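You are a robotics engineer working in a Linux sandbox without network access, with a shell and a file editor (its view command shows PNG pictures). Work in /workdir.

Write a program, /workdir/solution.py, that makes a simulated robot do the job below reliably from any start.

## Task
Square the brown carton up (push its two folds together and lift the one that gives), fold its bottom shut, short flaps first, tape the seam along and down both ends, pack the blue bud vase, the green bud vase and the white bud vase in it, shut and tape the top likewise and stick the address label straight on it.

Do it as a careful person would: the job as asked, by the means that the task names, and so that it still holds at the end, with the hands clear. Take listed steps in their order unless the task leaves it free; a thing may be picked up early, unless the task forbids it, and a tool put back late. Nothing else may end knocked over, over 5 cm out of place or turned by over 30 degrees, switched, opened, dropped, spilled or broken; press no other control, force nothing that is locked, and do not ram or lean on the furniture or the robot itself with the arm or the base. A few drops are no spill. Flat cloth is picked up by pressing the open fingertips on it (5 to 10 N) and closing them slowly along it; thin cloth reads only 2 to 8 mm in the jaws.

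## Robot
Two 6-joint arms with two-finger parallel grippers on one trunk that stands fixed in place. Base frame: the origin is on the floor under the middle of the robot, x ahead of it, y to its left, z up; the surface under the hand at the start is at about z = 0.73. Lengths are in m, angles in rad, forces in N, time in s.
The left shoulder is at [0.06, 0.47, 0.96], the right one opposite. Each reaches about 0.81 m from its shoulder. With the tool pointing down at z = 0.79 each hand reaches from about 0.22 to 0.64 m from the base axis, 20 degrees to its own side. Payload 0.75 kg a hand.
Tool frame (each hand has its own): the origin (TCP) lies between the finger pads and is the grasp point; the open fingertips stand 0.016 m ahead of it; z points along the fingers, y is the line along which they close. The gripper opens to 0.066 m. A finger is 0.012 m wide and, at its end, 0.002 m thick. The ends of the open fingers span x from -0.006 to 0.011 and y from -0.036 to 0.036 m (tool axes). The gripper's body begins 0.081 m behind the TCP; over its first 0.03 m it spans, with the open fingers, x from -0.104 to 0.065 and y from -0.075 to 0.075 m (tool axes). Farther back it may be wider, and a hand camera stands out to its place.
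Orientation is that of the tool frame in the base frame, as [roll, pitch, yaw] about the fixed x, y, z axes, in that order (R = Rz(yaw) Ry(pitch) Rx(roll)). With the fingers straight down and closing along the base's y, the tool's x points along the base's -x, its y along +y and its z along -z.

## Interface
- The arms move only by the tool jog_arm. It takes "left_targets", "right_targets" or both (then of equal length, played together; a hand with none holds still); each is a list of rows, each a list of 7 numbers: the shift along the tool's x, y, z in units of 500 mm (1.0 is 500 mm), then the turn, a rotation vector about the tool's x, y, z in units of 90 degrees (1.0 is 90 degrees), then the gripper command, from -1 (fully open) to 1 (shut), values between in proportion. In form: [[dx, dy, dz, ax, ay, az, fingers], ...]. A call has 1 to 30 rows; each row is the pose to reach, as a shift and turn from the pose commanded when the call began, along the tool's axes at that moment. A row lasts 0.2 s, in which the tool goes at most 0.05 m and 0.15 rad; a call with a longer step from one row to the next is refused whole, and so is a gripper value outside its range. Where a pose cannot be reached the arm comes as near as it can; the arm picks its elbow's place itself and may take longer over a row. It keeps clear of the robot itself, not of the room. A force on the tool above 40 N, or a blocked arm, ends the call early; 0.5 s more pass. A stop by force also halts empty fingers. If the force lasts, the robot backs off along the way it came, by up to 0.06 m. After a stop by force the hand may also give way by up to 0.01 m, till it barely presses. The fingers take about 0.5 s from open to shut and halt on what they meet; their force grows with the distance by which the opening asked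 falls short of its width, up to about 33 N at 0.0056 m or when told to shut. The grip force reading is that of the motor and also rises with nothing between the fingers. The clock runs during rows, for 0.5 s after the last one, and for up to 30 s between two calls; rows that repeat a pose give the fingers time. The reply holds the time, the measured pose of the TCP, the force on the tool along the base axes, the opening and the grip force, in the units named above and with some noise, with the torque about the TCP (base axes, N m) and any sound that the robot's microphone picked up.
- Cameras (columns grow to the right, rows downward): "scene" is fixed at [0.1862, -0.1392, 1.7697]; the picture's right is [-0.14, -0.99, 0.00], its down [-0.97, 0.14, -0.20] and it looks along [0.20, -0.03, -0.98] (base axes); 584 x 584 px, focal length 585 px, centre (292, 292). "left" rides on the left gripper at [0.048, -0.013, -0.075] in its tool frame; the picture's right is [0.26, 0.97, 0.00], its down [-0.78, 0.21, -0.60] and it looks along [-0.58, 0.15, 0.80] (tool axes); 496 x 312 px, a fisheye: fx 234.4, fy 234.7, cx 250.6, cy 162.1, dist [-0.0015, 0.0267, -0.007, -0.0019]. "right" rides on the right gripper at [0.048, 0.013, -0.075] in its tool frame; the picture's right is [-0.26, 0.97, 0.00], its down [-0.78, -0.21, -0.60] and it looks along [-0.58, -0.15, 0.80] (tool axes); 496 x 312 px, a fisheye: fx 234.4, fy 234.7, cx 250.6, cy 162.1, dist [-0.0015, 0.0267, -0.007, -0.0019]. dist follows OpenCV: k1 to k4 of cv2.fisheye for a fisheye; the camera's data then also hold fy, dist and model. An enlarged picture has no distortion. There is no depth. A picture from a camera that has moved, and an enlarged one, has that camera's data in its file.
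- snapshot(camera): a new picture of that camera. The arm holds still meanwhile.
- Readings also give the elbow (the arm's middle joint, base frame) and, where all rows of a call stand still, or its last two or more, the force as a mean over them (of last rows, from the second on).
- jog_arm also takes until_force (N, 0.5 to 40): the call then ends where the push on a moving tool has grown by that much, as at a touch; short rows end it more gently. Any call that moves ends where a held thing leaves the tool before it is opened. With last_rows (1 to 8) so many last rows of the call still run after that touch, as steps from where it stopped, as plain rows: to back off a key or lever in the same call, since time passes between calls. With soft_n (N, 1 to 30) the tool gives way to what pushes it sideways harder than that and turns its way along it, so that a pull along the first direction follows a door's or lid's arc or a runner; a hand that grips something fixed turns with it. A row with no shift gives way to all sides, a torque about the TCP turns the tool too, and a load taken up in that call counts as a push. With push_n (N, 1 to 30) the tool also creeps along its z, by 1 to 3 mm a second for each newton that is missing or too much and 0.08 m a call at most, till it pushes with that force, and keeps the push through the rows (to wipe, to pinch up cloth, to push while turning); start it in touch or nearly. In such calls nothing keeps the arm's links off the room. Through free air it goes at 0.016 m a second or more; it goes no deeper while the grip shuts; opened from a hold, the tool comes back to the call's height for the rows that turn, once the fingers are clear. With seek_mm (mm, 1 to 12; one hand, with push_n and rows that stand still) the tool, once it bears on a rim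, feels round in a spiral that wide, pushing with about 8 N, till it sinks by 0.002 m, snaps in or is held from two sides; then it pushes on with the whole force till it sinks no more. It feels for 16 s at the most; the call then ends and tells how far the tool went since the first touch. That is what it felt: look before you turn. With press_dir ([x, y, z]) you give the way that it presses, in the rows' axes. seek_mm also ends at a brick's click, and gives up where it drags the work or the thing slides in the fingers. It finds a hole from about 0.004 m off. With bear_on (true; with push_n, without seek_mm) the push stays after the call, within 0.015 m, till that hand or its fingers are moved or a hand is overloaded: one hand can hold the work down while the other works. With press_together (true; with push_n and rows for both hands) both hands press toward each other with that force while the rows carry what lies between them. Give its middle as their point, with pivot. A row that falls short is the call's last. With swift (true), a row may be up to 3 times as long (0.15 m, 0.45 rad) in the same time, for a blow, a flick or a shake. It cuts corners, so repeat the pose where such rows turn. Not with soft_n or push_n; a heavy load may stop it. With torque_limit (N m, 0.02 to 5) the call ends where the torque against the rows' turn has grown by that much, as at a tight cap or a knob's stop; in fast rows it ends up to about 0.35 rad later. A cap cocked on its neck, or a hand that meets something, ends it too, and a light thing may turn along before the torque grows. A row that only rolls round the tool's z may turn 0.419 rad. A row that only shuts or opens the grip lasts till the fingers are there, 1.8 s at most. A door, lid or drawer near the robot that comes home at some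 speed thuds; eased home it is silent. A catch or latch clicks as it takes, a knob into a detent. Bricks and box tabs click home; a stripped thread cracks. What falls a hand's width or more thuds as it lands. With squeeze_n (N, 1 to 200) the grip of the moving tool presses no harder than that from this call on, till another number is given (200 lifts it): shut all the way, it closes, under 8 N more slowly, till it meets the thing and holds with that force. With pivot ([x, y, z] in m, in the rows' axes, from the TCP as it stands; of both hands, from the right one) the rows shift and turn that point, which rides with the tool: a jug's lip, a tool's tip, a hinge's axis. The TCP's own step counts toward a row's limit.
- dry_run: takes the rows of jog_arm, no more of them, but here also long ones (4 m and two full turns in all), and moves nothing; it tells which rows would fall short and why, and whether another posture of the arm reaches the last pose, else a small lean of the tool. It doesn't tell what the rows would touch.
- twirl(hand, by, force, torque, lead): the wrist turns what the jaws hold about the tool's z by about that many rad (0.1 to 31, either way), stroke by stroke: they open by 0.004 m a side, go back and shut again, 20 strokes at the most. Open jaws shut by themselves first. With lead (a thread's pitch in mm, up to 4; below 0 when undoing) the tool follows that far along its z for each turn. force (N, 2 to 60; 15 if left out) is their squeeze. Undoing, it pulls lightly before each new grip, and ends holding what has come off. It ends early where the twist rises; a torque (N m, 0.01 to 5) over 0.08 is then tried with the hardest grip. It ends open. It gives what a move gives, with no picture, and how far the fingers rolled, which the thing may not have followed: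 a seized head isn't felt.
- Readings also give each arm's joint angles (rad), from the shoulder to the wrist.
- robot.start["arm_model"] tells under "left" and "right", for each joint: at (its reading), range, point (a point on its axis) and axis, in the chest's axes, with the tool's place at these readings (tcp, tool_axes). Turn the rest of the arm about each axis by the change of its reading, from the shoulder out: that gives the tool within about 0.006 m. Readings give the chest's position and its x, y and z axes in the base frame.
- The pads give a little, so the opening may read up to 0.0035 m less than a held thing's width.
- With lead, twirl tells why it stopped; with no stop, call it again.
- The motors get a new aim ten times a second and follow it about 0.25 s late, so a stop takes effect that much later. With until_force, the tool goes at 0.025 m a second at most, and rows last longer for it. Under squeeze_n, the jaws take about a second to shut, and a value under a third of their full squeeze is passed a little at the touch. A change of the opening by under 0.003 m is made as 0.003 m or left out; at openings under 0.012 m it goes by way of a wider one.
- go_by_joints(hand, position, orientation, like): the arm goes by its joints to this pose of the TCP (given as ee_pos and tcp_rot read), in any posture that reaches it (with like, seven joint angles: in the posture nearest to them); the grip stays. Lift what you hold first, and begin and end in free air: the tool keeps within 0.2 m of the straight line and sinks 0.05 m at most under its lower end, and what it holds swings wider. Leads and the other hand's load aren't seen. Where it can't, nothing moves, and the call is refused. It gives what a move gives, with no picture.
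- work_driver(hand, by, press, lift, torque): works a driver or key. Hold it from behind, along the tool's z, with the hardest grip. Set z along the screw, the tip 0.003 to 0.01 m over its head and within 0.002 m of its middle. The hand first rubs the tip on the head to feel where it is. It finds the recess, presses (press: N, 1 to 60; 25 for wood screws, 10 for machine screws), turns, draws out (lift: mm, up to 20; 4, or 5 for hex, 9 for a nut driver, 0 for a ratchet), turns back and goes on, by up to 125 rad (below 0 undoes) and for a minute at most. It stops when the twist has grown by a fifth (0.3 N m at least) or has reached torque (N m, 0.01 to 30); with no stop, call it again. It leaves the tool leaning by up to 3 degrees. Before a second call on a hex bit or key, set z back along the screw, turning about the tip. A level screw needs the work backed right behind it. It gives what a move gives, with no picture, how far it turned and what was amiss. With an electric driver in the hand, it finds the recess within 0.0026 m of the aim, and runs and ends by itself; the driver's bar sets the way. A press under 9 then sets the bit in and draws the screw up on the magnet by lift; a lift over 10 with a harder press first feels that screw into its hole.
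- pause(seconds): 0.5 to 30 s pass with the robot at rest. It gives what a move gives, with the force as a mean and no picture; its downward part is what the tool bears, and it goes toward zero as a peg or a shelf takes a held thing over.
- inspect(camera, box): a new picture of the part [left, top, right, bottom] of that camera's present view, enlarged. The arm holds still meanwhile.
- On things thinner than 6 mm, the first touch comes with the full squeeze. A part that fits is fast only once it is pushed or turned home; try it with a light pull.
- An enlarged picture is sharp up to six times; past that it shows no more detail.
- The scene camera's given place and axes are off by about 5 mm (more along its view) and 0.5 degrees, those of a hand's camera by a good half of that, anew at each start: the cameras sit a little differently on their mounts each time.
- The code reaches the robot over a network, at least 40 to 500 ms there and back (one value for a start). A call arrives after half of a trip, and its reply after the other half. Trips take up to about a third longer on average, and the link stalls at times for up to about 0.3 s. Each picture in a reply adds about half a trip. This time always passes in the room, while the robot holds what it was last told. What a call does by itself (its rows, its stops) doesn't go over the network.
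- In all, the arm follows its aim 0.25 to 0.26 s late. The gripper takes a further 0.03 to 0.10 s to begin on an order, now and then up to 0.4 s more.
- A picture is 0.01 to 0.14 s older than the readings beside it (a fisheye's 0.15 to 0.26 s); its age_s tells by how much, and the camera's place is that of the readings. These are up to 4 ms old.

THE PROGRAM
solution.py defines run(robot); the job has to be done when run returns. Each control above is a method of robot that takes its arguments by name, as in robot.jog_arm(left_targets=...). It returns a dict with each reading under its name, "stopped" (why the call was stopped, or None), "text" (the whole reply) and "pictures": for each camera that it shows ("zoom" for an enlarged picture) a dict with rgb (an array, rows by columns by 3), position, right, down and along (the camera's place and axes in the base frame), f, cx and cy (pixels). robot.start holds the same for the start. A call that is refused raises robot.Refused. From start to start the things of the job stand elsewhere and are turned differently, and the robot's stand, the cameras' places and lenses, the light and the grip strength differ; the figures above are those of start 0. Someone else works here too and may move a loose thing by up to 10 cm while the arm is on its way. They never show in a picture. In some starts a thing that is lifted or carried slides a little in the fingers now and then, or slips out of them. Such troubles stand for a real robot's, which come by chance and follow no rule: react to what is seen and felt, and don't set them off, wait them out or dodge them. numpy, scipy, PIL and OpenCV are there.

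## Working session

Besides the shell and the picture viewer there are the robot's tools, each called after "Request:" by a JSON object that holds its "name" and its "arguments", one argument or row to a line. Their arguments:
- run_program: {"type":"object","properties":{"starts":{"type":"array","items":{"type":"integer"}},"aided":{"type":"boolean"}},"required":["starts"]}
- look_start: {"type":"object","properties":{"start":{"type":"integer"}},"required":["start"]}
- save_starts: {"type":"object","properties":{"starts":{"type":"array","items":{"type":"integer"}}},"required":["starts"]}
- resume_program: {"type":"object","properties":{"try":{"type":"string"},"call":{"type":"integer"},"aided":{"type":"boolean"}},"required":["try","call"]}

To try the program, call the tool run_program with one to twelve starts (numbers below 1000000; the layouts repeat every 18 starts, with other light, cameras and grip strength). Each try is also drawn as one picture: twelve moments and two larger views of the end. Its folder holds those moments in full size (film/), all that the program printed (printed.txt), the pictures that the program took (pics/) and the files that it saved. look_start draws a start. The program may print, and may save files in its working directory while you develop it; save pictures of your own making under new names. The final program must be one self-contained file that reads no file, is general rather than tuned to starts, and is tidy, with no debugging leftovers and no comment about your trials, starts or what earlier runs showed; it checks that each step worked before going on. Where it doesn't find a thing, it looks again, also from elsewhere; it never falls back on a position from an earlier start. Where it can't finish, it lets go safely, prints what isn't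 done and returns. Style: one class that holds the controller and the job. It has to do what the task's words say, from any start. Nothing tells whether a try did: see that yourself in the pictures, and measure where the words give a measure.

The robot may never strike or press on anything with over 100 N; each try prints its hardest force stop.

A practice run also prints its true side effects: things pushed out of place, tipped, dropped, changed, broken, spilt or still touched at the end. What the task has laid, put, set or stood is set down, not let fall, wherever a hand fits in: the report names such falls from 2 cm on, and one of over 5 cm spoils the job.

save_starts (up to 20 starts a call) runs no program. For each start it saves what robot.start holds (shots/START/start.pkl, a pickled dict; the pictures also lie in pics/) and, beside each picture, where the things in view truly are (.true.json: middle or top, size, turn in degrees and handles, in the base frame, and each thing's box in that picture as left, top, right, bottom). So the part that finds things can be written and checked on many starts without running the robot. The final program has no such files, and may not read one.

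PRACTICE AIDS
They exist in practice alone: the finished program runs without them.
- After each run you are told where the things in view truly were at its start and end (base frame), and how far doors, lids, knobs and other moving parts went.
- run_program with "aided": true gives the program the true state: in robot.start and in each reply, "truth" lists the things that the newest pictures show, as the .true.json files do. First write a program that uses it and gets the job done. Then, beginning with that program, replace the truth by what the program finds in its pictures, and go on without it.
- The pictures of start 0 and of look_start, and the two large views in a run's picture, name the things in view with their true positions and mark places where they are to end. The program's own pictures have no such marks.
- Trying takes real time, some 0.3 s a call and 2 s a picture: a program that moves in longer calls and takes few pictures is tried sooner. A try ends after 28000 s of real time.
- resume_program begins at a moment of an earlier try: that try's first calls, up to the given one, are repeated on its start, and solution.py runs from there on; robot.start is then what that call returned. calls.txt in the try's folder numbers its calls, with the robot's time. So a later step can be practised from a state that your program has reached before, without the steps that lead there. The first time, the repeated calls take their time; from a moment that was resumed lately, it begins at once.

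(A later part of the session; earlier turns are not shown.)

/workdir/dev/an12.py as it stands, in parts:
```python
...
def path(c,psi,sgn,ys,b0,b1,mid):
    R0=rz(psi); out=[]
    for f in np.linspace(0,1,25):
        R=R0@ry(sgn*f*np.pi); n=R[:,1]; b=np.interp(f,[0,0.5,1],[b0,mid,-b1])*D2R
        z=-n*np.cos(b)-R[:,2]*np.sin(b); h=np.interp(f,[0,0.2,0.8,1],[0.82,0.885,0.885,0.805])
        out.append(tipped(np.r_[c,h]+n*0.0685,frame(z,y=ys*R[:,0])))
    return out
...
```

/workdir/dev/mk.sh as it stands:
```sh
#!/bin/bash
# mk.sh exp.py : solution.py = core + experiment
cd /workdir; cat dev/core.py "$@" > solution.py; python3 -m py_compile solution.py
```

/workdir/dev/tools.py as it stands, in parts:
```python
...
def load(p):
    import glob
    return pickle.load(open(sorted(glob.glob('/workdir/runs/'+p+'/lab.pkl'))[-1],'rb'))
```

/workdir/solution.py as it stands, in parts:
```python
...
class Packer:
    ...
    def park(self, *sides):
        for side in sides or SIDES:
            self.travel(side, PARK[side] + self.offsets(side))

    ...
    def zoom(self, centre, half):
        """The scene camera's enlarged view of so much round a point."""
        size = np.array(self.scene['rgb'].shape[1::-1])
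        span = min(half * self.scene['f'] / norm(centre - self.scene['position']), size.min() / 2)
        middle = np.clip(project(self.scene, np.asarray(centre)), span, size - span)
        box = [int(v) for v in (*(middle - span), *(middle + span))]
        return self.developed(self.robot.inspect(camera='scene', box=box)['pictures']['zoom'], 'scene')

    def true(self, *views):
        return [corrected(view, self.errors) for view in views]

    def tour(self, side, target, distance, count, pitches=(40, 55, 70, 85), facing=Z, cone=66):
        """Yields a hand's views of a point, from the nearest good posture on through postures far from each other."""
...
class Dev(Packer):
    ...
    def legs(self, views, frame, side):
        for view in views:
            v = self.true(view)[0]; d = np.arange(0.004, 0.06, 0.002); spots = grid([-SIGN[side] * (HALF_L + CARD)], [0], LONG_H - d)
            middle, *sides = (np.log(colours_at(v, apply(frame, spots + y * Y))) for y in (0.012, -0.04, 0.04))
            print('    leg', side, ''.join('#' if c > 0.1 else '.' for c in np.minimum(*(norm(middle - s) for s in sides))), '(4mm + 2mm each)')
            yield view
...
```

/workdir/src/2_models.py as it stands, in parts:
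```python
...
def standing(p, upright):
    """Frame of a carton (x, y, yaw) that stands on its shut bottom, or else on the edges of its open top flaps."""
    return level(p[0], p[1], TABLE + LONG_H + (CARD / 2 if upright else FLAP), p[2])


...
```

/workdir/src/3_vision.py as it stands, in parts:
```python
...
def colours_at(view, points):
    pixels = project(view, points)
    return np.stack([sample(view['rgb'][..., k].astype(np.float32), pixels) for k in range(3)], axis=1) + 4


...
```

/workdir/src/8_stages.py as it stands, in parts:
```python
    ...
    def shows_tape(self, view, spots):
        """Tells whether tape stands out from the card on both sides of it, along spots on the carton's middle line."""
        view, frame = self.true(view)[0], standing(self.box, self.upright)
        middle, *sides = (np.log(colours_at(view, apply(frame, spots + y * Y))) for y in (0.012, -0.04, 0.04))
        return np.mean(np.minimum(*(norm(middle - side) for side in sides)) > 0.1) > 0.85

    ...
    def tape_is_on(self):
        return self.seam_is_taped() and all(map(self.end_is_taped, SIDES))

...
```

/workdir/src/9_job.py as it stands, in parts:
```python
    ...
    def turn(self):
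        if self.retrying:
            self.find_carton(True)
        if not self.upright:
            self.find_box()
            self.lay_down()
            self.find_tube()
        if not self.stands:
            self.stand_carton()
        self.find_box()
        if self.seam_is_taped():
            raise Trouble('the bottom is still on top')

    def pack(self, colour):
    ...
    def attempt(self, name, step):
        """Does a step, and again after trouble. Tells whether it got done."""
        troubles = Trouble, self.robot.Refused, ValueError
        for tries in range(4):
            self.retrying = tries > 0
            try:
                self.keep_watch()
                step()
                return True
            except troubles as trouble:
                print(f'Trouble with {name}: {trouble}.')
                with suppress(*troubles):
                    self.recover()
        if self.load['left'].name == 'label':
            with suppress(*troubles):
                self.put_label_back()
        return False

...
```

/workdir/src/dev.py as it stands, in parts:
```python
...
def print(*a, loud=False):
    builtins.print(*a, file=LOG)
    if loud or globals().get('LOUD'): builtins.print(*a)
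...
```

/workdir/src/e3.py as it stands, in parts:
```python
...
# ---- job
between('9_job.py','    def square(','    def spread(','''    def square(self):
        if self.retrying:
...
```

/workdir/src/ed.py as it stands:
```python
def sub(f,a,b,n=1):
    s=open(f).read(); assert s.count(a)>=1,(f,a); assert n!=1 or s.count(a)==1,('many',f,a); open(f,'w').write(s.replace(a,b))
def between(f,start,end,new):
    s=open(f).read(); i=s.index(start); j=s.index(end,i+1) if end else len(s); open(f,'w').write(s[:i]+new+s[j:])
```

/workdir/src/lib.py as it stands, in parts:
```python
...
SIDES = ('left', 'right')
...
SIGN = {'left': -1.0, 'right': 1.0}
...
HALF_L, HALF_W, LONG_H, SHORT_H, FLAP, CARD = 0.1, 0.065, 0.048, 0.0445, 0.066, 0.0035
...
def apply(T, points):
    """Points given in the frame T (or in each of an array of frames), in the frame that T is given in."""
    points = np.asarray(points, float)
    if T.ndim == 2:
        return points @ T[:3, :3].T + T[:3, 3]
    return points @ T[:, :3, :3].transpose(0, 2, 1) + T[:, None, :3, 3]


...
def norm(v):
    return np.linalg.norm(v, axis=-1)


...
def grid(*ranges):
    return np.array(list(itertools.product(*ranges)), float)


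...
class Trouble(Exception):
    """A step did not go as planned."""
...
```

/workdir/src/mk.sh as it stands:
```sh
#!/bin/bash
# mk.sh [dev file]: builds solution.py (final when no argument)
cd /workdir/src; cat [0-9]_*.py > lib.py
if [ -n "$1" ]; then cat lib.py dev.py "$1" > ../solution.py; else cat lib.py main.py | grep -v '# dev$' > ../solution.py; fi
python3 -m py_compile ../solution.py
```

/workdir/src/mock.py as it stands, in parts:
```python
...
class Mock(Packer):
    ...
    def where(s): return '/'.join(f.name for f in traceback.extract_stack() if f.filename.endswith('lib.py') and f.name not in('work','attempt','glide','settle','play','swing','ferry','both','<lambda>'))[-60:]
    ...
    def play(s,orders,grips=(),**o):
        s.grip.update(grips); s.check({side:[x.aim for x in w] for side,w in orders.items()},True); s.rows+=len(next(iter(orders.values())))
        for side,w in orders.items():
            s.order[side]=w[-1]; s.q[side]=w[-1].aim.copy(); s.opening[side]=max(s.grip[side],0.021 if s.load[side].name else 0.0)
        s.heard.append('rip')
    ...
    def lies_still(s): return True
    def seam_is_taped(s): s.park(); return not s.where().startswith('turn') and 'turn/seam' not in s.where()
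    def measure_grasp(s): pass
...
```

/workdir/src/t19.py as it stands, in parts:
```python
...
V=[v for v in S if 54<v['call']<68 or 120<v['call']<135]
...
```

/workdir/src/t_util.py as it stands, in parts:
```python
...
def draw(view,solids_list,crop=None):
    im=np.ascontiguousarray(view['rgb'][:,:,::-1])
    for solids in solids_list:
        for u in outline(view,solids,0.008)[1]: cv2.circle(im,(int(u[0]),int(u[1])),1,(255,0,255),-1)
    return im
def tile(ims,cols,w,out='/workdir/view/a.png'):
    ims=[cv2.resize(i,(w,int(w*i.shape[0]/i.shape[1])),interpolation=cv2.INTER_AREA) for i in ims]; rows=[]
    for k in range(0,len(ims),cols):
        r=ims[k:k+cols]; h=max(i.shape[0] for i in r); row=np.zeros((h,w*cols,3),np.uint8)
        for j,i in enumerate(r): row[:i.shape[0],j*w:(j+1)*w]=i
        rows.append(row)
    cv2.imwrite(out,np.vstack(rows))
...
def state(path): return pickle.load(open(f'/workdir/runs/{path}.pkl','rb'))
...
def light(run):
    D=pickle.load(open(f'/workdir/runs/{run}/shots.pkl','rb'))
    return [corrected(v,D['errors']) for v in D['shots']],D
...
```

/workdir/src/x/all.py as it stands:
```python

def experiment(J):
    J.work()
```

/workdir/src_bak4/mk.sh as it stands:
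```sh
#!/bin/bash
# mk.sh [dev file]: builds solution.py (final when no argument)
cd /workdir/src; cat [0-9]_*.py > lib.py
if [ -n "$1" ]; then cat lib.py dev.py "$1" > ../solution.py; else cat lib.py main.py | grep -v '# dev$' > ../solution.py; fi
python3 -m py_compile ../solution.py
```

```bash
cd /workdir/src; python3 - <<'EOF'
from ed import *
sub('mock.py',"0.021 if s.load[side].name else 0.0)","0.021 if s.load[side].name else 0.003)")
sub('mock.py',"return not s.where().startswith('turn') and 'turn/seam' not in s.where()","return True")
sub('9_job.py',"""        if self.seam_is_taped():
            raise Trouble('the bottom is still on top')
""","")
EOF
./mk.sh x/all.py; cat > t41.py <<'EOF'
from t_util import *
import os
for d in sorted(glob.glob('/workdir/runs/101_*')+glob.glob('/workdir/runs/100_start302[0-3]')+glob.glob('/workdir/runs/093_start30[01][067]')):
    run=os.path.basename(d); V,D=light(run); out=[]
    for k in (6,7,8,13):
        if not os.path.exists(f'{d}/m{k}.pkl'): continue
        S=state(f'{run}/m{k}'); v=[v for v in V if v['call']>S['calls'] and v['camera']=='scene'][0]
        frame=standing(S['box'],S['upright']); seam=grid(np.linspace(-0.092,0.092,30),[0],[LONG_H])
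        if k in(7,8): frame=standing(S['box'],False)
        m,*sides=(np.log(colours_at(v,apply(frame,seam+y*Y))) for y in(0.012,-0.04,0.04))
        rb=lambda c:c[:,0]-c[:,2]
        out.append('%d: %.2f rb %.2f'%(k,np.mean(np.minimum(*(norm(m-s) for s in sides))>0.1),np.median(np.minimum(*(rb(m)-rb(s) for s in sides)))))
    print(run,V[0]['position'].round(2),*out,sep=' | '); del V,D
EOF
python3 t41.py;  time OMP_NUM_THREADS=1 OPENBLAS_NUM_THREADS=1 python3 mock.py 0:18 101 143 145 148 120 140
```

```text
093_start3006 | [ 0.05 -0.34  1.71] | 6: 1.00 rb 0.70 | 7: 0.83 rb -0.05 | 8: 0.80 rb -0.06 | 13: 0.93 rb 0.69
093_start3007 | [0.26 0.11 1.77] | 6: 1.00 rb 0.49 | 7: 0.97 rb -0.22 | 8: 0.67 rb -0.31 | 13: 1.00 rb 0.48
093_start3010 | [ 0.15 -0.27  1.69] | 6: 1.00 rb 0.59 | 7: 0.30 rb -0.07 | 8: 0.50 rb -0.08 | 13: 1.00 rb 0.54
100_start3020 | [ 0.23 -0.29  1.76] | 6: 1.00 rb 0.54 | 7: 0.17 rb -0.08 | 8: 0.37 rb -0.08 | 13: 1.00 rb 0.49
100_start3021 | [ 0.06 -0.03  1.69] | 6: 1.00 rb 0.77 | 7: 0.60 rb -0.04 | 8: 0.47 rb -0.05 | 13: 1.00 rb 0.74
100_start3022 | [0.23 0.25 1.71] | 6: 1.00 rb 0.66 | 7: 0.93 rb -0.09 | 8: 0.80 rb -0.23
100_start3023 | [ 0.08 -0.74  1.51] | 6: 1.00 rb 0.75 | 7: 0.53 rb -0.03 | 8: 0.37 rb -0.03
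101_start4000 | [ 0.29 -0.41  1.73] | 6: 1.00 rb 0.51 | 7: 0.70 rb -0.08 | 8: 0.70 rb -0.08 | 13: 1.00 rb 0.47
101_start4001 | [ 0.27 -0.08  1.73] | 6: 1.00 rb 0.42 | 7: 0.93 rb -0.02 | 8: 0.90 rb -0.01 | 13: 1.00 rb 0.38
101_start4002 | [ 0.25 -0.22  1.75] | 6: 1.00 rb 0.44 | 7: 0.43 rb -0.09 | 8: 0.63 rb -0.10 | 13: 1.00 rb 0.39
101_start4003 | [-0.13 -0.22  2.07] | 6: 1.00 rb 0.76 | 7: 0.63 rb -0.05 | 8: 0.80 rb -0.07 | 13: 1.00 rb 0.73
101_start4004 | [0.18 0.1  1.76] | 6: 1.00 rb 0.66 | 7: 0.67 rb -0.16 | 8: 0.83 rb -0.03 | 13: 1.00 rb 0.65
101_start4005 | [0.14 0.25 1.71] | 6: 1.00 rb 0.72 | 7: 0.93 rb -0.22 | 8: 0.80 rb -0.28 | 13: 1.00 rb 0.72
5 | feeder 0.001 square/open_carton
9 | vase -0.002 square/open_carton | gun -0.004 square/open_carton
12 | body 0.003 shut_and_tape/take_gun
14 | vase -0.002 square/open_carton | wrist 0.072 square/open_carton
140 | body 0.007 square/make_room
n 24 failed 0 time 15 {'arms': [-0.029, -0.019, -0.018], 'limit': [0.054, 0.088, 0.127], 'wrist': [0.072, 0.165, 0.221], 'elbow': [0.302, 0.327, 0.472], 'body': [0.003, 0.012, 0.032], 'easel': [0.031, 0.057, 0.071], 'vase': [-0.002, 0.005, 0.017], 'feeder': [0.001, 0.013, 0.029], 'gun': [-0.004, 0.01, 0.027], 'board': [0.004, 0.004, 0.014], 'carton': [0.002, 0.004, 0.006]}
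real	2m55.211s
user	5m43.920s
sys	0m2.261s
```

```bash
cd /workdir/src; cat > t42.py <<'EOF'
from t_util import *
import os
ims=[]
for d in sorted(glob.glob('/workdir/runs/101_*')+glob.glob('/workdir/runs/100_start302[0-3]')):
    run=os.path.basename(d); V,D=light(run)
    for k in (6,13):
        if not os.path.exists(f'{d}/m{k}.pkl'): continue
        S=state(f'{run}/m{k}'); frame=standing(S['box'],S['upright']); out=[]
        for side in SIDES:
            v=[v for v in V if v['call']<S['calls'] and v['camera']==side][-1]
            dd=np.arange(0.002,0.062,0.004); spots=grid([-SIGN[side]*(HALF_L+CARD)],[0],LONG_H-dd)
            m,*sides=(np.log(colours_at(v,apply(frame,spots+y*Y))) for y in(0.012,-0.04,0.04)); rb=lambda c:c[:,0]-c[:,2]
            out.append(''.join('%x'%int(np.clip(np.nan_to_num(x)*10,0,15)) for x in np.minimum(*(rb(m)-rb(s) for s in sides))))
            if run[-1] in '03' and run[:3]=='101': ims.append(draw(v,[]))
        print(run,k,*out)
    del V,D
tile(ims,4,380)
EOF
python3 t42.py
```

```text
100_start3020 6 a88888877777773 321111111000000
100_start3020 13 988766655555443 422121111100001
100_start3021 6 987877777767663 322211111100000
100_start3021 13 655555555444444 433222222210000
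100_start3022 6 988888888888882 110000001000000
100_start3023 6 a98999999897996 111000000000000
101_start4000 6 b77777776666665 323322222000000
101_start4000 13 766556665656655 322212111111111
101_start4001 6 988888877777771 201110010100000
101_start4001 13 987776665555443 322212131210000
101_start4002 6 9a8797787798870 111111011000000
101_start4002 13 976776655555443 322222222000002
101_start4003 6 988878777777773 444443333200000
101_start4003 13 766655555555444 322222222111111
101_start4004 6 989977988887774 111111111111100
101_start4004 13 887765565555443 322222211222222
101_start4005 6 988888878888883 111111111000000
101_start4005 13 888777666655554 323322222100001
```

View /workdir/view/a.png

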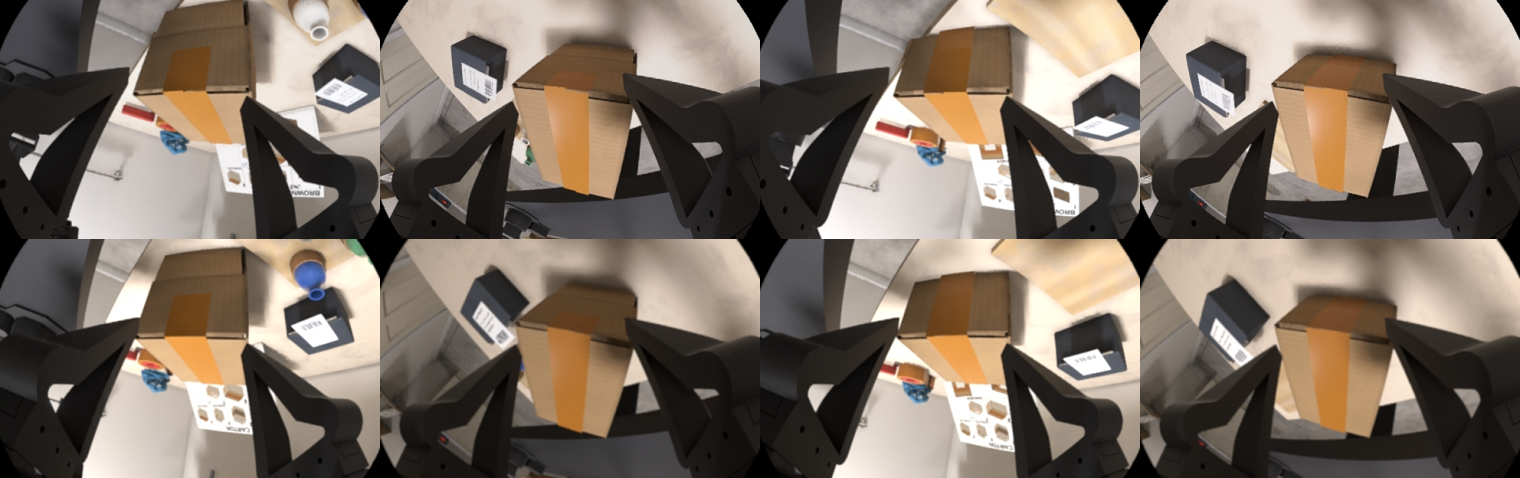

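```bash
cd /workdir/src; sed -i 's/np.minimum(\*(rb(m)-rb(s) for s in sides))/2*np.minimum(*(norm(m-s) for s in sides))/; s/for side in SIDES:/for side in ["right"]:/' t42.py; python3 t42.py | paste - -; python3 - <<'EOF'
from ed import *
between('8_stages.py','    def shows_tape(','    def tape_is_on(','''    def tape_contrasts(self, view, spots):
        """How the colour at spots on the carton's middle line differs from that of the card on either side."""
        view, frame = self.true(view)[0], standing(self.box, self.upright)
        middle, *sides = (np.log(colours_at(view, apply(frame, spots + y * Y))) for y in (0.012, -0.04, 0.04))
        return middle - np.array(sides)

    def seam_is_taped(self):
        self.park()
        view = self.zoom(standing(self.box, self.upright)[:3, 3], 0.16)
        redder = self.tape_contrasts(view, grid(np.linspace(-0.092, 0.092, 30), [0], [LONG_H])) @ [1, 0, -1]
        return np.mean(redder.min(axis=0) > 0.15) > 0.85

    def end_is_taped(self, side):
        """Looks with a hand at the end wall on its side, where the tape may show only by its gloss."""
        frame = standing(self.box, self.upright)
        leg = grid([-SIGN[side] * (HALF_L + CARD)], [0], LONG_H - np.linspace(0.008, 0.03, 8))
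        views = self.tour(side, apply(frame, leg[4]), 0.2, 3, (55, 70, 85, 100), -SIGN[side] * frame[:3, 0])
        views = self.legs(views, frame, side)  # dev
        taped = any(np.mean(norm(self.tape_contrasts(view, leg)).min(axis=0) > 0.1) > 0.85 for view in views)
        self.park(side)
        return taped

''')
EOF
./mk.sh x/all.py; python3 -m pyflakes ../solution.py 2>&1 | head
```

```text
100_start3020 6 543222222101110	100_start3020 13 743232222100003
100_start3021 6 853322222200001	100_start3021 13 944443333320001
100_start3022 6 442232332100001	100_start3023 6 432223323333410
101_start4000 6 444443333200011	101_start4000 13 443323222222222
101_start4001 6 353224433210110	101_start4001 13 543433252320001
101_start4002 6 322222222110001	101_start4002 13 433333333100014
101_start4003 6 757776565300011	101_start4003 13 544333333222222
101_start4004 6 322222222222211	101_start4004 13 433332333344443
101_start4005 6 432222222000111	101_start4005 13 534433333100001
python3.13: No module named pyflakes
```

```bash
cd /workdir/src; sed -i 's/min(axis=0) > 0.1) > 0.85 for view in views)/min(axis=0) > 0.07) > 0.85 for view in views)/' 8_stages.py; ./mk.sh x/all.py; cp [0-9]_*.py ../src_bak4/
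```

```text
(no output)
```

Request:
{"name": "run_program", "arguments": {
  "starts": [4006,4007,4008,4009,4010,4011]
}}

```text
start 4006: the program ran to its end; ended at 1178 s after 630 calls; force stops 2, the hardest at 40 N; side effects: none; picture: runs/104_start4006/film.png
truly, at the start (base frame, m): brown carton middle [0.365, -0.179, 0.732], turned -77.0 degrees; bud vase middle [0.392, 0.193, 0.777], turned -6.0 degrees; brown carton inside top [0.324, -0.188, 0.798], turned -77.0 degrees; bud vase middle [0.295, 0.196, 0.777], turned -6.0 degrees; bud vase middle [0.34, 0.112, 0.777], turned -6.0 degrees; address label middle [0.503, 0.055, 0.805], turned -90.0 degrees; brown carton left wall middle [0.358, -0.145, 0.738], turned to 2.0 degrees (shut 90.0, open 0.0); brown carton left top flap middle [0.433, -0.128, 0.738], turned to 0.0 degrees (shut 90.0, open 0.0); brown carton left bottom flap middle [0.282, -0.162, 0.738], turned to 0.0 degrees (shut 90.0, open 0.0); brown carton front top flap middle [0.445, -0.161, 0.732], turned to 0.0 degrees (shut 90.0, open 0.0); brown carton front bottom flap middle [0.286, -0.197, 0.732], turned to 0.0 degrees (shut 90.0, open 0.0); vase board middle [0.339, 0.156, 0.736], turned 174.0 degrees; brown carton back wall middle [0.393, -0.306, 0.74], turned to 178.0 degrees (shut 90.0, open 0.0); brown carton back top flap middle [0.473, -0.288, 0.74], turned to 0.0 degrees (shut 90.0, open 0.0); brown carton back bottom flap middle [0.314, -0.324, 0.74], turned to 0.0 degrees (shut 90.0, open 0.0); label feeder middle [0.535, 0.055, 0.767], turned -90.0 degrees
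truly, at the end (base frame, m): brown carton middle [0.348, -0.216, 0.844], turned -41.0 degrees; bud vase middle [0.397, 0.234, 0.777], turned -7.0 degrees; brown carton inside top [0.392, -0.166, 0.886], turned -41.0 degrees; bud vase middle [0.301, 0.238, 0.777], turned -7.0 degrees; bud vase middle [0.344, 0.154, 0.777], turned -7.0 degrees; address label middle [0.503, 0.055, 0.805], turned -90.0 degrees; brown carton front bottom flap middle [0.366, -0.196, 0.912], turned to 53.2 degrees (shut 90.0, open 0.0); brown carton left bottom flap middle [0.341, -0.123, 0.889], turned to 88.2 degrees (shut 90.0, open 0.0); brown carton left wall middle [0.317, -0.101, 0.844], turned to 87.9 degrees (shut 90.0, open 0.0); brown carton back bottom flap middle [0.422, -0.138, 0.912], turned to 53.2 degrees (shut 90.0, open 0.0); brown carton front top flap middle [0.349, -0.216, 0.763], turned to 0.2 degrees (shut 90.0, open 0.0); brown carton right bottom flap middle [0.447, -0.211, 0.887], turned to 92.3 degrees (shut 90.0, open 0.0); brown carton left top flap middle [0.317, -0.101, 0.767], turned to -0.0 degrees (shut 90.0, open 0.0); vase board middle [0.344, 0.197, 0.736], turned 173.0 degrees; brown carton back wall middle [0.439, -0.118, 0.844], turned to 92.1 degrees (shut 90.0, open 0.0); brown carton right wall middle [0.471, -0.233, 0.844], turned to 87.9 degrees (shut 90.0, open 0.0)
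truly, parts that move: brown carton left wall turns from 90 (shut) to 0 (open) degrees: 2 at the start, 2 to 135 on the way, 87.9 at the end; brown carton left top flap turns from 90 (shut) to 0 (open) degrees: 0 at the start, 0 to 0 on the way, -0 at the end; brown carton left bottom flap turns from 90 (shut) to 0 (open) degrees: 0 at the start, 0 to 141.1 on the way, 88.2 at the end; brown carton front top flap turns from 90 (shut) to 0 (open) degrees: 0 at the start, 0 to 2.2 on the way, 0.2 at the end; brown carton front bottom flap turns from 90 (shut) to 0 (open) degrees: 0 at the start, -21.4 to 90.5 on the way, 53.2 at the end; brown carton back wall turns from 90 (shut) to 0 (open) degrees: 178 at the start, 45 to 178 on the way, 92.1 at the end; brown carton back top flap turns from 90 (shut) to 0 (open) degrees: 0 at the start, -0.2 to 1.5 on the way, 1.5 at the end; brown carton back bottom flap turns from 90 (shut) to 0 (open) degrees: 0 at the start, -29.1 to 90.5 on the way, 53.2 at the end
TROUBLE 5 call 399 <run_path>.Trouble: the tape has torn
TROUBLE 5 call 497 <run_path>.Trouble: the tape gun was not found
TROUBLE 5 call 565 <run_path>.Trouble: the tape gun was not found
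TROUBLE 5 call 625 <run_path>.Trouble: the tape gun was not found
end 1177.8 calls 630 real 584 step 5

start 4007: the program ran to its end; ended at 1185 s after 770 calls; force stops 0; side effects: none; picture: runs/104_start4007/film.png
truly, at the start (base frame, m): brown carton middle [0.388, -0.334, 0.732], turned -63.0 degrees; bud vase middle [0.373, 0.011, 0.777], turned -93.0 degrees; brown carton inside top [0.351, -0.353, 0.798], turned -63.0 degrees; bud vase middle [0.371, 0.107, 0.777], turned -93.0 degrees; bud vase middle [0.29, 0.058, 0.777], turned -93.0 degrees; address label middle [0.477, -0.059, 0.805], turned -80.0 degrees; brown carton left bottom flap middle [0.303, -0.338, 0.738], turned to 0.0 degrees (shut 90.0, open 0.0); brown carton front bottom flap middle [0.316, -0.371, 0.732], turned to 0.0 degrees (shut 90.0, open 0.0); brown carton left wall middle [0.372, -0.302, 0.738], turned to 2.0 degrees (shut 90.0, open 0.0); brown carton back bottom flap middle [0.376, -0.486, 0.74], turned to 0.0 degrees (shut 90.0, open 0.0); brown carton back wall middle [0.448, -0.449, 0.74], turned to 178.0 degrees (shut 90.0, open 0.0); vase board middle [0.333, 0.061, 0.736], turned 87.0 degrees; brown carton left top flap middle [0.441, -0.267, 0.738], turned to 0.0 degrees (shut 90.0, open 0.0); brown carton front top flap middle [0.46, -0.296, 0.732], turned to 0.0 degrees (shut 90.0, open 0.0); brown carton back top flap middle [0.52, -0.412, 0.74], turned to 0.0 degrees (shut 90.0, open 0.0); label feeder middle [0.508, -0.054, 0.767], turned -80.0 degrees
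truly, at the end (base frame, m): brown carton middle [0.35, -0.268, 0.844], turned -32.0 degrees; bud vase middle [0.376, 0.052, 0.777], turned -93.0 degrees; brown carton inside top [0.385, -0.212, 0.886], turned -32.0 degrees; bud vase middle [0.374, 0.149, 0.777], turned -93.0 degrees; bud vase middle [0.293, 0.1, 0.777], turned -93.0 degrees; address label middle [0.477, -0.059, 0.805], turned -80.0 degrees; brown carton left bottom flap middle [0.329, -0.178, 0.888], turned to 90.1 degrees (shut 90.0, open 0.0); brown carton left wall middle [0.301, -0.16, 0.844], turned to 87.0 degrees (shut 90.0, open 0.0); brown carton front bottom flap middle [0.367, -0.24, 0.892], turned to 90.2 degrees (shut 90.0, open 0.0); brown carton back bottom flap middle [0.408, -0.186, 0.892], turned to 90.4 degrees (shut 90.0, open 0.0); brown carton left top flap middle [0.306, -0.163, 0.767], turned to 11.0 degrees (shut 90.0, open 0.0); brown carton front top flap middle [0.35, -0.268, 0.763], turned to 1.8 degrees (shut 90.0, open 0.0); brown carton right bottom flap middle [0.447, -0.248, 0.888], turned to 90.9 degrees (shut 90.0, open 0.0); brown carton back wall middle [0.426, -0.158, 0.844], turned to 93.0 degrees (shut 90.0, open 0.0); brown carton right wall middle [0.474, -0.267, 0.844], turned to 87.0 degrees (shut 90.0, open 0.0); vase board middle [0.336, 0.103, 0.736], turned 87.0 degrees
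truly, parts that move: brown carton left bottom flap turns from 90 (shut) to 0 (open) degrees: 0 at the start, 0 to 141.4 on the way, 90.1 at the end; brown carton front bottom flap turns from 90 (shut) to 0 (open) degrees: 0 at the start, -22.8 to 90.4 on the way, 90.2 at the end; brown carton left wall turns from 90 (shut) to 0 (open) degrees: 2 at the start, 2 to 135.1 on the way, 87 at the end; brown carton back bottom flap turns from 90 (shut) to 0 (open) degrees: 0 at the start, -26.6 to 90.4 on the way, 90.4 at the end; brown carton back wall turns from 90 (shut) to 0 (open) degrees: 178 at the start, 45 to 178 on the way, 93 at the end; brown carton left top flap turns from 90 (shut) to 0 (open) degrees: 0 at the start, 0 to 24.4 on the way, 11 at the end; brown carton front top flap turns from 90 (shut) to 0 (open) degrees: 0 at the start, 0 to 2.2 on the way, 1.8 at the end; brown carton back top flap turns from 90 (shut) to 0 (open) degrees: 0 at the start, -17 to 0 on the way, -6.3 at the end
TROUBLE 5 call 402 <run_path>.Trouble: the tape did not stick to the wall
TROUBLE 5 call 506 <run_path>.Trouble: the tape did not stick to the wall
TROUBLE 5 call 604 <run_path>.Trouble: the tape did not stick to the wall
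TROUBLE 5 call 766 <run_path>.Trouble: the tape does not cover the seam and both ends
end 1185.3 calls 770 real 641 step 5

start 4008: the program ran to its end; ended at 1505 s after 998 calls; force stops 0; side effects: none; picture: runs/104_start4008/film.png
truly, at the start (base frame, m): brown carton middle [0.361, -0.284, 0.732], turned -46.0 degrees; bud vase middle [0.359, -0.016, 0.777], turned -98.0 degrees; brown carton inside top [0.331, -0.313, 0.798], turned -46.0 degrees; bud vase middle [0.364, 0.08, 0.777], turned -98.0 degrees; bud vase middle [0.28, 0.039, 0.777], turned -98.0 degrees; address label middle [0.491, -0.092, 0.805], turned -92.0 degrees; vase board middle [0.323, 0.038, 0.736], turned 82.0 degrees; brown carton left bottom flap middle [0.281, -0.312, 0.738], turned to 0.0 degrees (shut 90.0, open 0.0); brown carton front bottom flap middle [0.303, -0.34, 0.732], turned to 0.1 degrees (shut 90.0, open 0.0); brown carton back bottom flap middle [0.392, -0.434, 0.74], turned to 0.0 degrees (shut 90.0, open 0.0); brown carton left wall middle [0.337, -0.258, 0.738], turned to 2.0 degrees (shut 90.0, open 0.0); brown carton back wall middle [0.451, -0.378, 0.74], turned to 178.0 degrees (shut 90.0, open 0.0); brown carton left top flap middle [0.393, -0.205, 0.738], turned to 0.0 degrees (shut 90.0, open 0.0); brown carton front top flap middle [0.42, -0.228, 0.732], turned to 0.0 degrees (shut 90.0, open 0.0); brown carton back top flap middle [0.51, -0.321, 0.74], turned to -0.2 degrees (shut 90.0, open 0.0); label feeder middle [0.523, -0.093, 0.767], turned -92.0 degrees
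truly, at the end (base frame, m): brown carton middle [0.428, -0.161, 0.78], turned -39.0 degrees; address label middle [0.405, -0.188, 0.83], turned -127.0 degrees; brown carton left top flap middle [0.334, -0.171, 0.824], turned to 90.1 degrees (shut 90.0, open 0.0); brown carton back top flap middle [0.367, -0.241, 0.828], turned to 89.8 degrees (shut 90.0, open 0.0); brown carton left wall middle [0.307, -0.15, 0.78], turned to 89.0 degrees (shut 90.0, open 0.0); brown carton back wall middle [0.346, -0.267, 0.78], turned to 91.0 degrees (shut 90.0, open 0.0); brown carton front top flap middle [0.407, -0.187, 0.828], turned to 90.4 degrees (shut 90.0, open 0.0); brown carton right top flap middle [0.44, -0.258, 0.824], turned to 90.1 degrees (shut 90.0, open 0.0); vase board middle [0.33, 0.078, 0.736], turned 80.0 degrees; brown carton right wall middle [0.466, -0.278, 0.78], turned to 89.0 degrees (shut 90.0, open 0.0)
truly, parts that move: brown carton left bottom flap turns from 90 (shut) to 0 (open) degrees: 0 at the start, 0 to 139.9 on the way, 89.6 at the end; brown carton front bottom flap turns from 90 (shut) to 0 (open) degrees: 0.1 at the start, -23.5 to 90.4 on the way, 90 at the end; brown carton back bottom flap turns from 90 (shut) to 0 (open) degrees: 0 at the start, -26.4 to 90.4 on the way, 90 at the end; brown carton left wall turns from 90 (shut) to 0 (open) degrees: 2 at the start, 2 to 135 on the way, 89 at the end; brown carton back wall turns from 90 (shut) to 0 (open) degrees: 178 at the start, 45 to 178 on the way, 91 at the end; brown carton left top flap turns from 90 (shut) to 0 (open) degrees: 0 at the start, 0 to 139.3 on the way, 90.1 at the end; brown carton front top flap turns from 90 (shut) to 0 (open) degrees: 0 at the start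, -23.1 to 90.4 on the way, 90.4 at the end; brown carton back top flap turns from 90 (shut) to 0 (open) degrees: -0.2 at the start, -27.2 to 90.4 on the way, 89.8 at the end
end 1505.0 calls 997 real 831 step 13

start 4009: the program ran to its end; ended at 1586 s after 965 calls; force stops 0; side effects: none; picture: runs/104_start4009/film.png
truly, at the start (base frame, m): brown carton middle [0.443, -0.182, 0.732], turned -98.0 degrees; bud vase middle [0.311, 0.107, 0.777], turned 106.0 degrees; brown carton inside top [0.401, -0.176, 0.798], turned -98.0 degrees; bud vase middle [0.346, 0.017, 0.777], turned 106.0 degrees; bud vase middle [0.406, 0.09, 0.777], turned 106.0 degrees; address label middle [0.527, 0.005, 0.805], turned -84.0 degrees; vase board middle [0.366, 0.073, 0.736], turned -74.0 degrees; brown carton left bottom flap middle [0.371, -0.137, 0.738], turned to 0.0 degrees (shut 90.0, open 0.0); brown carton front bottom flap middle [0.362, -0.171, 0.732], turned to 0.0 degrees (shut 90.0, open 0.0); brown carton left wall middle [0.447, -0.147, 0.738], turned to 2.0 degrees (shut 90.0, open 0.0); brown carton back bottom flap middle [0.345, -0.3, 0.74], turned to 0.0 degrees (shut 90.0, open 0.0); brown carton back wall middle [0.425, -0.311, 0.74], turned to 178.0 degrees (shut 90.0, open 0.0); label feeder middle [0.559, 0.008, 0.767], turned -84.0 degrees; brown carton left top flap middle [0.524, -0.157, 0.738], turned to 0.0 degrees (shut 90.0, open 0.0); brown carton front top flap middle [0.523, -0.193, 0.732], turned to 0.0 degrees (shut 90.0, open 0.0); brown carton back top flap middle [0.506, -0.321, 0.74], turned to 0.0 degrees (shut 90.0, open 0.0)
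truly, at the end (base frame, m): brown carton middle [0.44, -0.114, 0.78], turned -38.0 degrees; address label middle [0.42, -0.143, 0.83], turned -128.0 degrees; brown carton back top flap middle [0.379, -0.194, 0.828], turned to 89.8 degrees (shut 90.0, open 0.0); brown carton left top flap middle [0.345, -0.124, 0.824], turned to 90.0 degrees (shut 90.0, open 0.0); brown carton back wall middle [0.358, -0.22, 0.78], turned to 90.8 degrees (shut 90.0, open 0.0); brown carton left wall middle [0.319, -0.104, 0.78], turned to 89.2 degrees (shut 90.0, open 0.0); brown carton front top flap middle [0.419, -0.14, 0.828], turned to 90.4 degrees (shut 90.0, open 0.0); brown carton right top flap middle [0.453, -0.21, 0.824], turned to 90.1 degrees (shut 90.0, open 0.0); vase board middle [0.354, 0.113, 0.736], turned -74.0 degrees; brown carton right wall middle [0.479, -0.23, 0.78], turned to 89.2 degrees (shut 90.0, open 0.0)
truly, parts that move: brown carton left bottom flap turns from 90 (shut) to 0 (open) degrees: 0 at the start, 0 to 140 on the way, 89.6 at the end; brown carton front bottom flap turns from 90 (shut) to 0 (open) degrees: 0 at the start, -24.4 to 90.4 on the way, 90 at the end; brown carton left wall turns from 90 (shut) to 0 (open) degrees: 2 at the start, 2 to 135.1 on the way, 89.2 at the end; brown carton back bottom flap turns from 90 (shut) to 0 (open) degrees: 0 at the start, -24 to 90.4 on the way, 90 at the end; brown carton back wall turns from 90 (shut) to 0 (open) degrees: 178 at the start, 45 to 178 on the way, 90.8 at the end; brown carton left top flap turns from 90 (shut) to 0 (open) degrees: 0 at the start, 0 to 139.4 on the way, 90 at the end; brown carton front top flap turns from 90 (shut) to 0 (open) degrees: 0 at the start, -24.5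 to 90.4 on the way, 90.4 at the end; brown carton back top flap turns from 90 (shut) to 0 (open) degrees: 0 at the start, -25.5 to 90.4 on the way, 89.8 at the end
end 1585.0 calls 963 real 832 step 13

start 4010: the program ran to its end; ended at 2203 s after 1213 calls; force stops 0; side effects: none; picture: runs/104_start4010/film.png
truly, at the start (base frame, m): brown carton middle [0.483, -0.207, 0.732], turned -85.0 degrees; bud vase middle [0.329, 0.086, 0.777], turned 81.0 degrees; brown carton inside top [0.441, -0.211, 0.798], turned -85.0 degrees; bud vase middle [0.323, -0.01, 0.777], turned 81.0 degrees; bud vase middle [0.408, 0.031, 0.777], turned 81.0 degrees; address label middle [0.535, 0.09, 0.805], turned -59.0 degrees; vase board middle [0.365, 0.032, 0.736], turned -99.0 degrees; brown carton left bottom flap middle [0.403, -0.179, 0.738], turned to 0.0 degrees (shut 90.0, open 0.0); brown carton front bottom flap middle [0.402, -0.214, 0.732], turned to 0.0 degrees (shut 90.0, open 0.0); label feeder middle [0.562, 0.107, 0.767], turned -59.0 degrees; brown carton left wall middle [0.48, -0.172, 0.738], turned to 2.0 degrees (shut 90.0, open 0.0); brown carton back bottom flap middle [0.413, -0.343, 0.74], turned to 0.0 degrees (shut 90.0, open 0.0); brown carton back wall middle [0.494, -0.337, 0.74], turned to 178.0 degrees (shut 90.0, open 0.0); brown carton left top flap middle [0.557, -0.166, 0.738], turned to 0.0 degrees (shut 90.0, open 0.0); brown carton front top flap middle [0.564, -0.2, 0.732], turned to 0.0 degrees (shut 90.0, open 0.0); brown carton back top flap middle [0.575, -0.33, 0.74], turned to 0.0 degrees (shut 90.0, open 0.0)
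truly, at the end (base frame, m): brown carton middle [0.436, -0.109, 0.78], turned -37.0 degrees; address label middle [0.41, -0.132, 0.83], turned -126.0 degrees; brown carton back top flap middle [0.375, -0.189, 0.828], turned to 89.8 degrees (shut 90.0, open 0.0); brown carton left top flap middle [0.341, -0.121, 0.824], turned to 90.0 degrees (shut 90.0, open 0.0); brown carton back wall middle [0.355, -0.216, 0.78], turned to 89.9 degrees (shut 90.0, open 0.0); brown carton left wall middle [0.314, -0.101, 0.78], turned to 90.1 degrees (shut 90.0, open 0.0); brown carton front top flap middle [0.416, -0.136, 0.828], turned to 90.4 degrees (shut 90.0, open 0.0); vase board middle [0.371, 0.071, 0.736], turned -99.0 degrees; brown carton right wall middle [0.477, -0.224, 0.78], turned to 90.1 degrees (shut 90.0, open 0.0)
truly, parts that move: brown carton left bottom flap turns from 90 (shut) to 0 (open) degrees: 0 at the start, 0 to 138.3 on the way, 89.6 at the end; brown carton front bottom flap turns from 90 (shut) to 0 (open) degrees: 0 at the start, -23.6 to 90.4 on the way, 90 at the end; brown carton left wall turns from 90 (shut) to 0 (open) degrees: 2 at the start, 2 to 135 on the way, 90.1 at the end; brown carton back bottom flap turns from 90 (shut) to 0 (open) degrees: 0 at the start, -26.9 to 90.4 on the way, 90 at the end; brown carton back wall turns from 90 (shut) to 0 (open) degrees: 178 at the start, 45 to 178 on the way, 89.9 at the end; brown carton left top flap turns from 90 (shut) to 0 (open) degrees: 0 at the start, 0 to 138.7 on the way, 90 at the end; brown carton front top flap turns from 90 (shut) to 0 (open) degrees: 0 at the start, -43 to 90.4 on the way, 90.4 at the end; brown carton back top flap turns from 90 (shut) to 0 (open)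 degrees: 0 at the start, -13.8 to 90.4 on the way, 89.8 at the end
TROUBLE 9 call 663 <run_path>.Trouble: a vase is not in the fingers
TROUBLE 13 call 1006 <run_path>.Trouble: the label was not found
TROUBLE 13 call 1054 <run_path>.Trouble: the label was not found
TROUBLE 13 call 1096 <run_path>.Trouble: the label was not found
end 2201.0 calls 1211 real 1045 step 13

start 4011: the program ran to its end; ended at 1775 s after 1005 calls; force stops 0; side effects: none; picture: runs/104_start4011/film.png
truly, at the start (base frame, m): brown carton middle [0.435, -0.218, 0.732], turned -91.0 degrees; bud vase middle [0.379, 0.144, 0.777], turned 8.0 degrees; brown carton inside top [0.393, -0.217, 0.798], turned -91.0 degrees; bud vase middle [0.285, 0.123, 0.777], turned 8.0 degrees; bud vase middle [0.348, 0.053, 0.777], turned 8.0 degrees; address label middle [0.496, 0.048, 0.805], turned -96.0 degrees; vase board middle [0.337, 0.095, 0.736], turned -172.0 degrees; brown carton left bottom flap middle [0.358, -0.182, 0.738], turned to 0.0 degrees (shut 90.0, open 0.0); label feeder middle [0.528, 0.045, 0.767], turned -96.0 degrees; brown carton front bottom flap middle [0.354, -0.217, 0.732], turned to 0.0 degrees (shut 90.0, open 0.0); brown carton left wall middle [0.436, -0.183, 0.738], turned to 2.0 degrees (shut 90.0, open 0.0); brown carton back bottom flap middle [0.352, -0.347, 0.74], turned to 0.0 degrees (shut 90.0, open 0.0); brown carton back wall middle [0.433, -0.348, 0.74], turned to 178.0 degrees (shut 90.0, open 0.0); brown carton left top flap middle [0.513, -0.184, 0.738], turned to 0.0 degrees (shut 90.0, open 0.0); brown carton front top flap middle [0.516, -0.219, 0.732], turned to 0.0 degrees (shut 90.0, open 0.0); brown carton back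 top flap middle [0.515, -0.349, 0.74], turned to 0.0 degrees (shut 90.0, open 0.0)
truly, at the end (base frame, m): brown carton middle [0.448, -0.108, 0.78], turned -42.0 degrees; address label middle [0.428, -0.134, 0.83], turned -131.0 degrees; brown carton back top flap middle [0.381, -0.182, 0.828], turned to 89.8 degrees (shut 90.0, open 0.0); brown carton left top flap middle [0.352, -0.112, 0.824], turned to 90.0 degrees (shut 90.0, open 0.0); brown carton back wall middle [0.359, -0.207, 0.78], turned to 89.7 degrees (shut 90.0, open 0.0); brown carton left wall middle [0.327, -0.09, 0.78], turned to 90.3 degrees (shut 90.0, open 0.0); vase board middle [0.334, 0.135, 0.736], turned -173.0 degrees; brown carton front top flap middle [0.426, -0.132, 0.828], turned to 90.4 degrees (shut 90.0, open 0.0); brown carton right top flap middle [0.455, -0.203, 0.824], turned to 90.0 degrees (shut 90.0, open 0.0); brown carton left bottom flap middle [0.352, -0.112, 0.735], turned to 89.6 degrees (shut 90.0, open 0.0); brown carton right wall middle [0.479, -0.225, 0.78], turned to 90.3 degrees (shut 90.0, open 0.0)
truly, parts that move: brown carton left bottom flap turns from 90 (shut) to 0 (open) degrees: 0 at the start, 0 to 138.9 on the way, 89.6 at the end; brown carton front bottom flap turns from 90 (shut) to 0 (open) degrees: 0 at the start, -25.1 to 90.6 on the way, 90 at the end; brown carton left wall turns from 90 (shut) to 0 (open) degrees: 2 at the start, 2 to 135 on the way, 90.3 at the end; brown carton back bottom flap turns from 90 (shut) to 0 (open) degrees: 0 at the start, -24.2 to 90.5 on the way, 90 at the end; brown carton back wall turns from 90 (shut) to 0 (open) degrees: 178 at the start, 45 to 178 on the way, 89.7 at the end; brown carton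 left top flap turns from 90 (shut) to 0 (open) degrees: 0 at the start, 0 to 137.6 on the way, 90 at the end; brown carton front top flap turns from 90 (shut) to 0 (open) degrees: 0 at the start, -26.9 to 90.4 on the way, 90.4 at the end; brown carton back top flap turns from 90 (shut) to 0 (open) degrees: 0 at the start, -24.4 to 90.4 on the way, 89.8 at the end
end 1773.8 calls 1001 real 879 step 13
```

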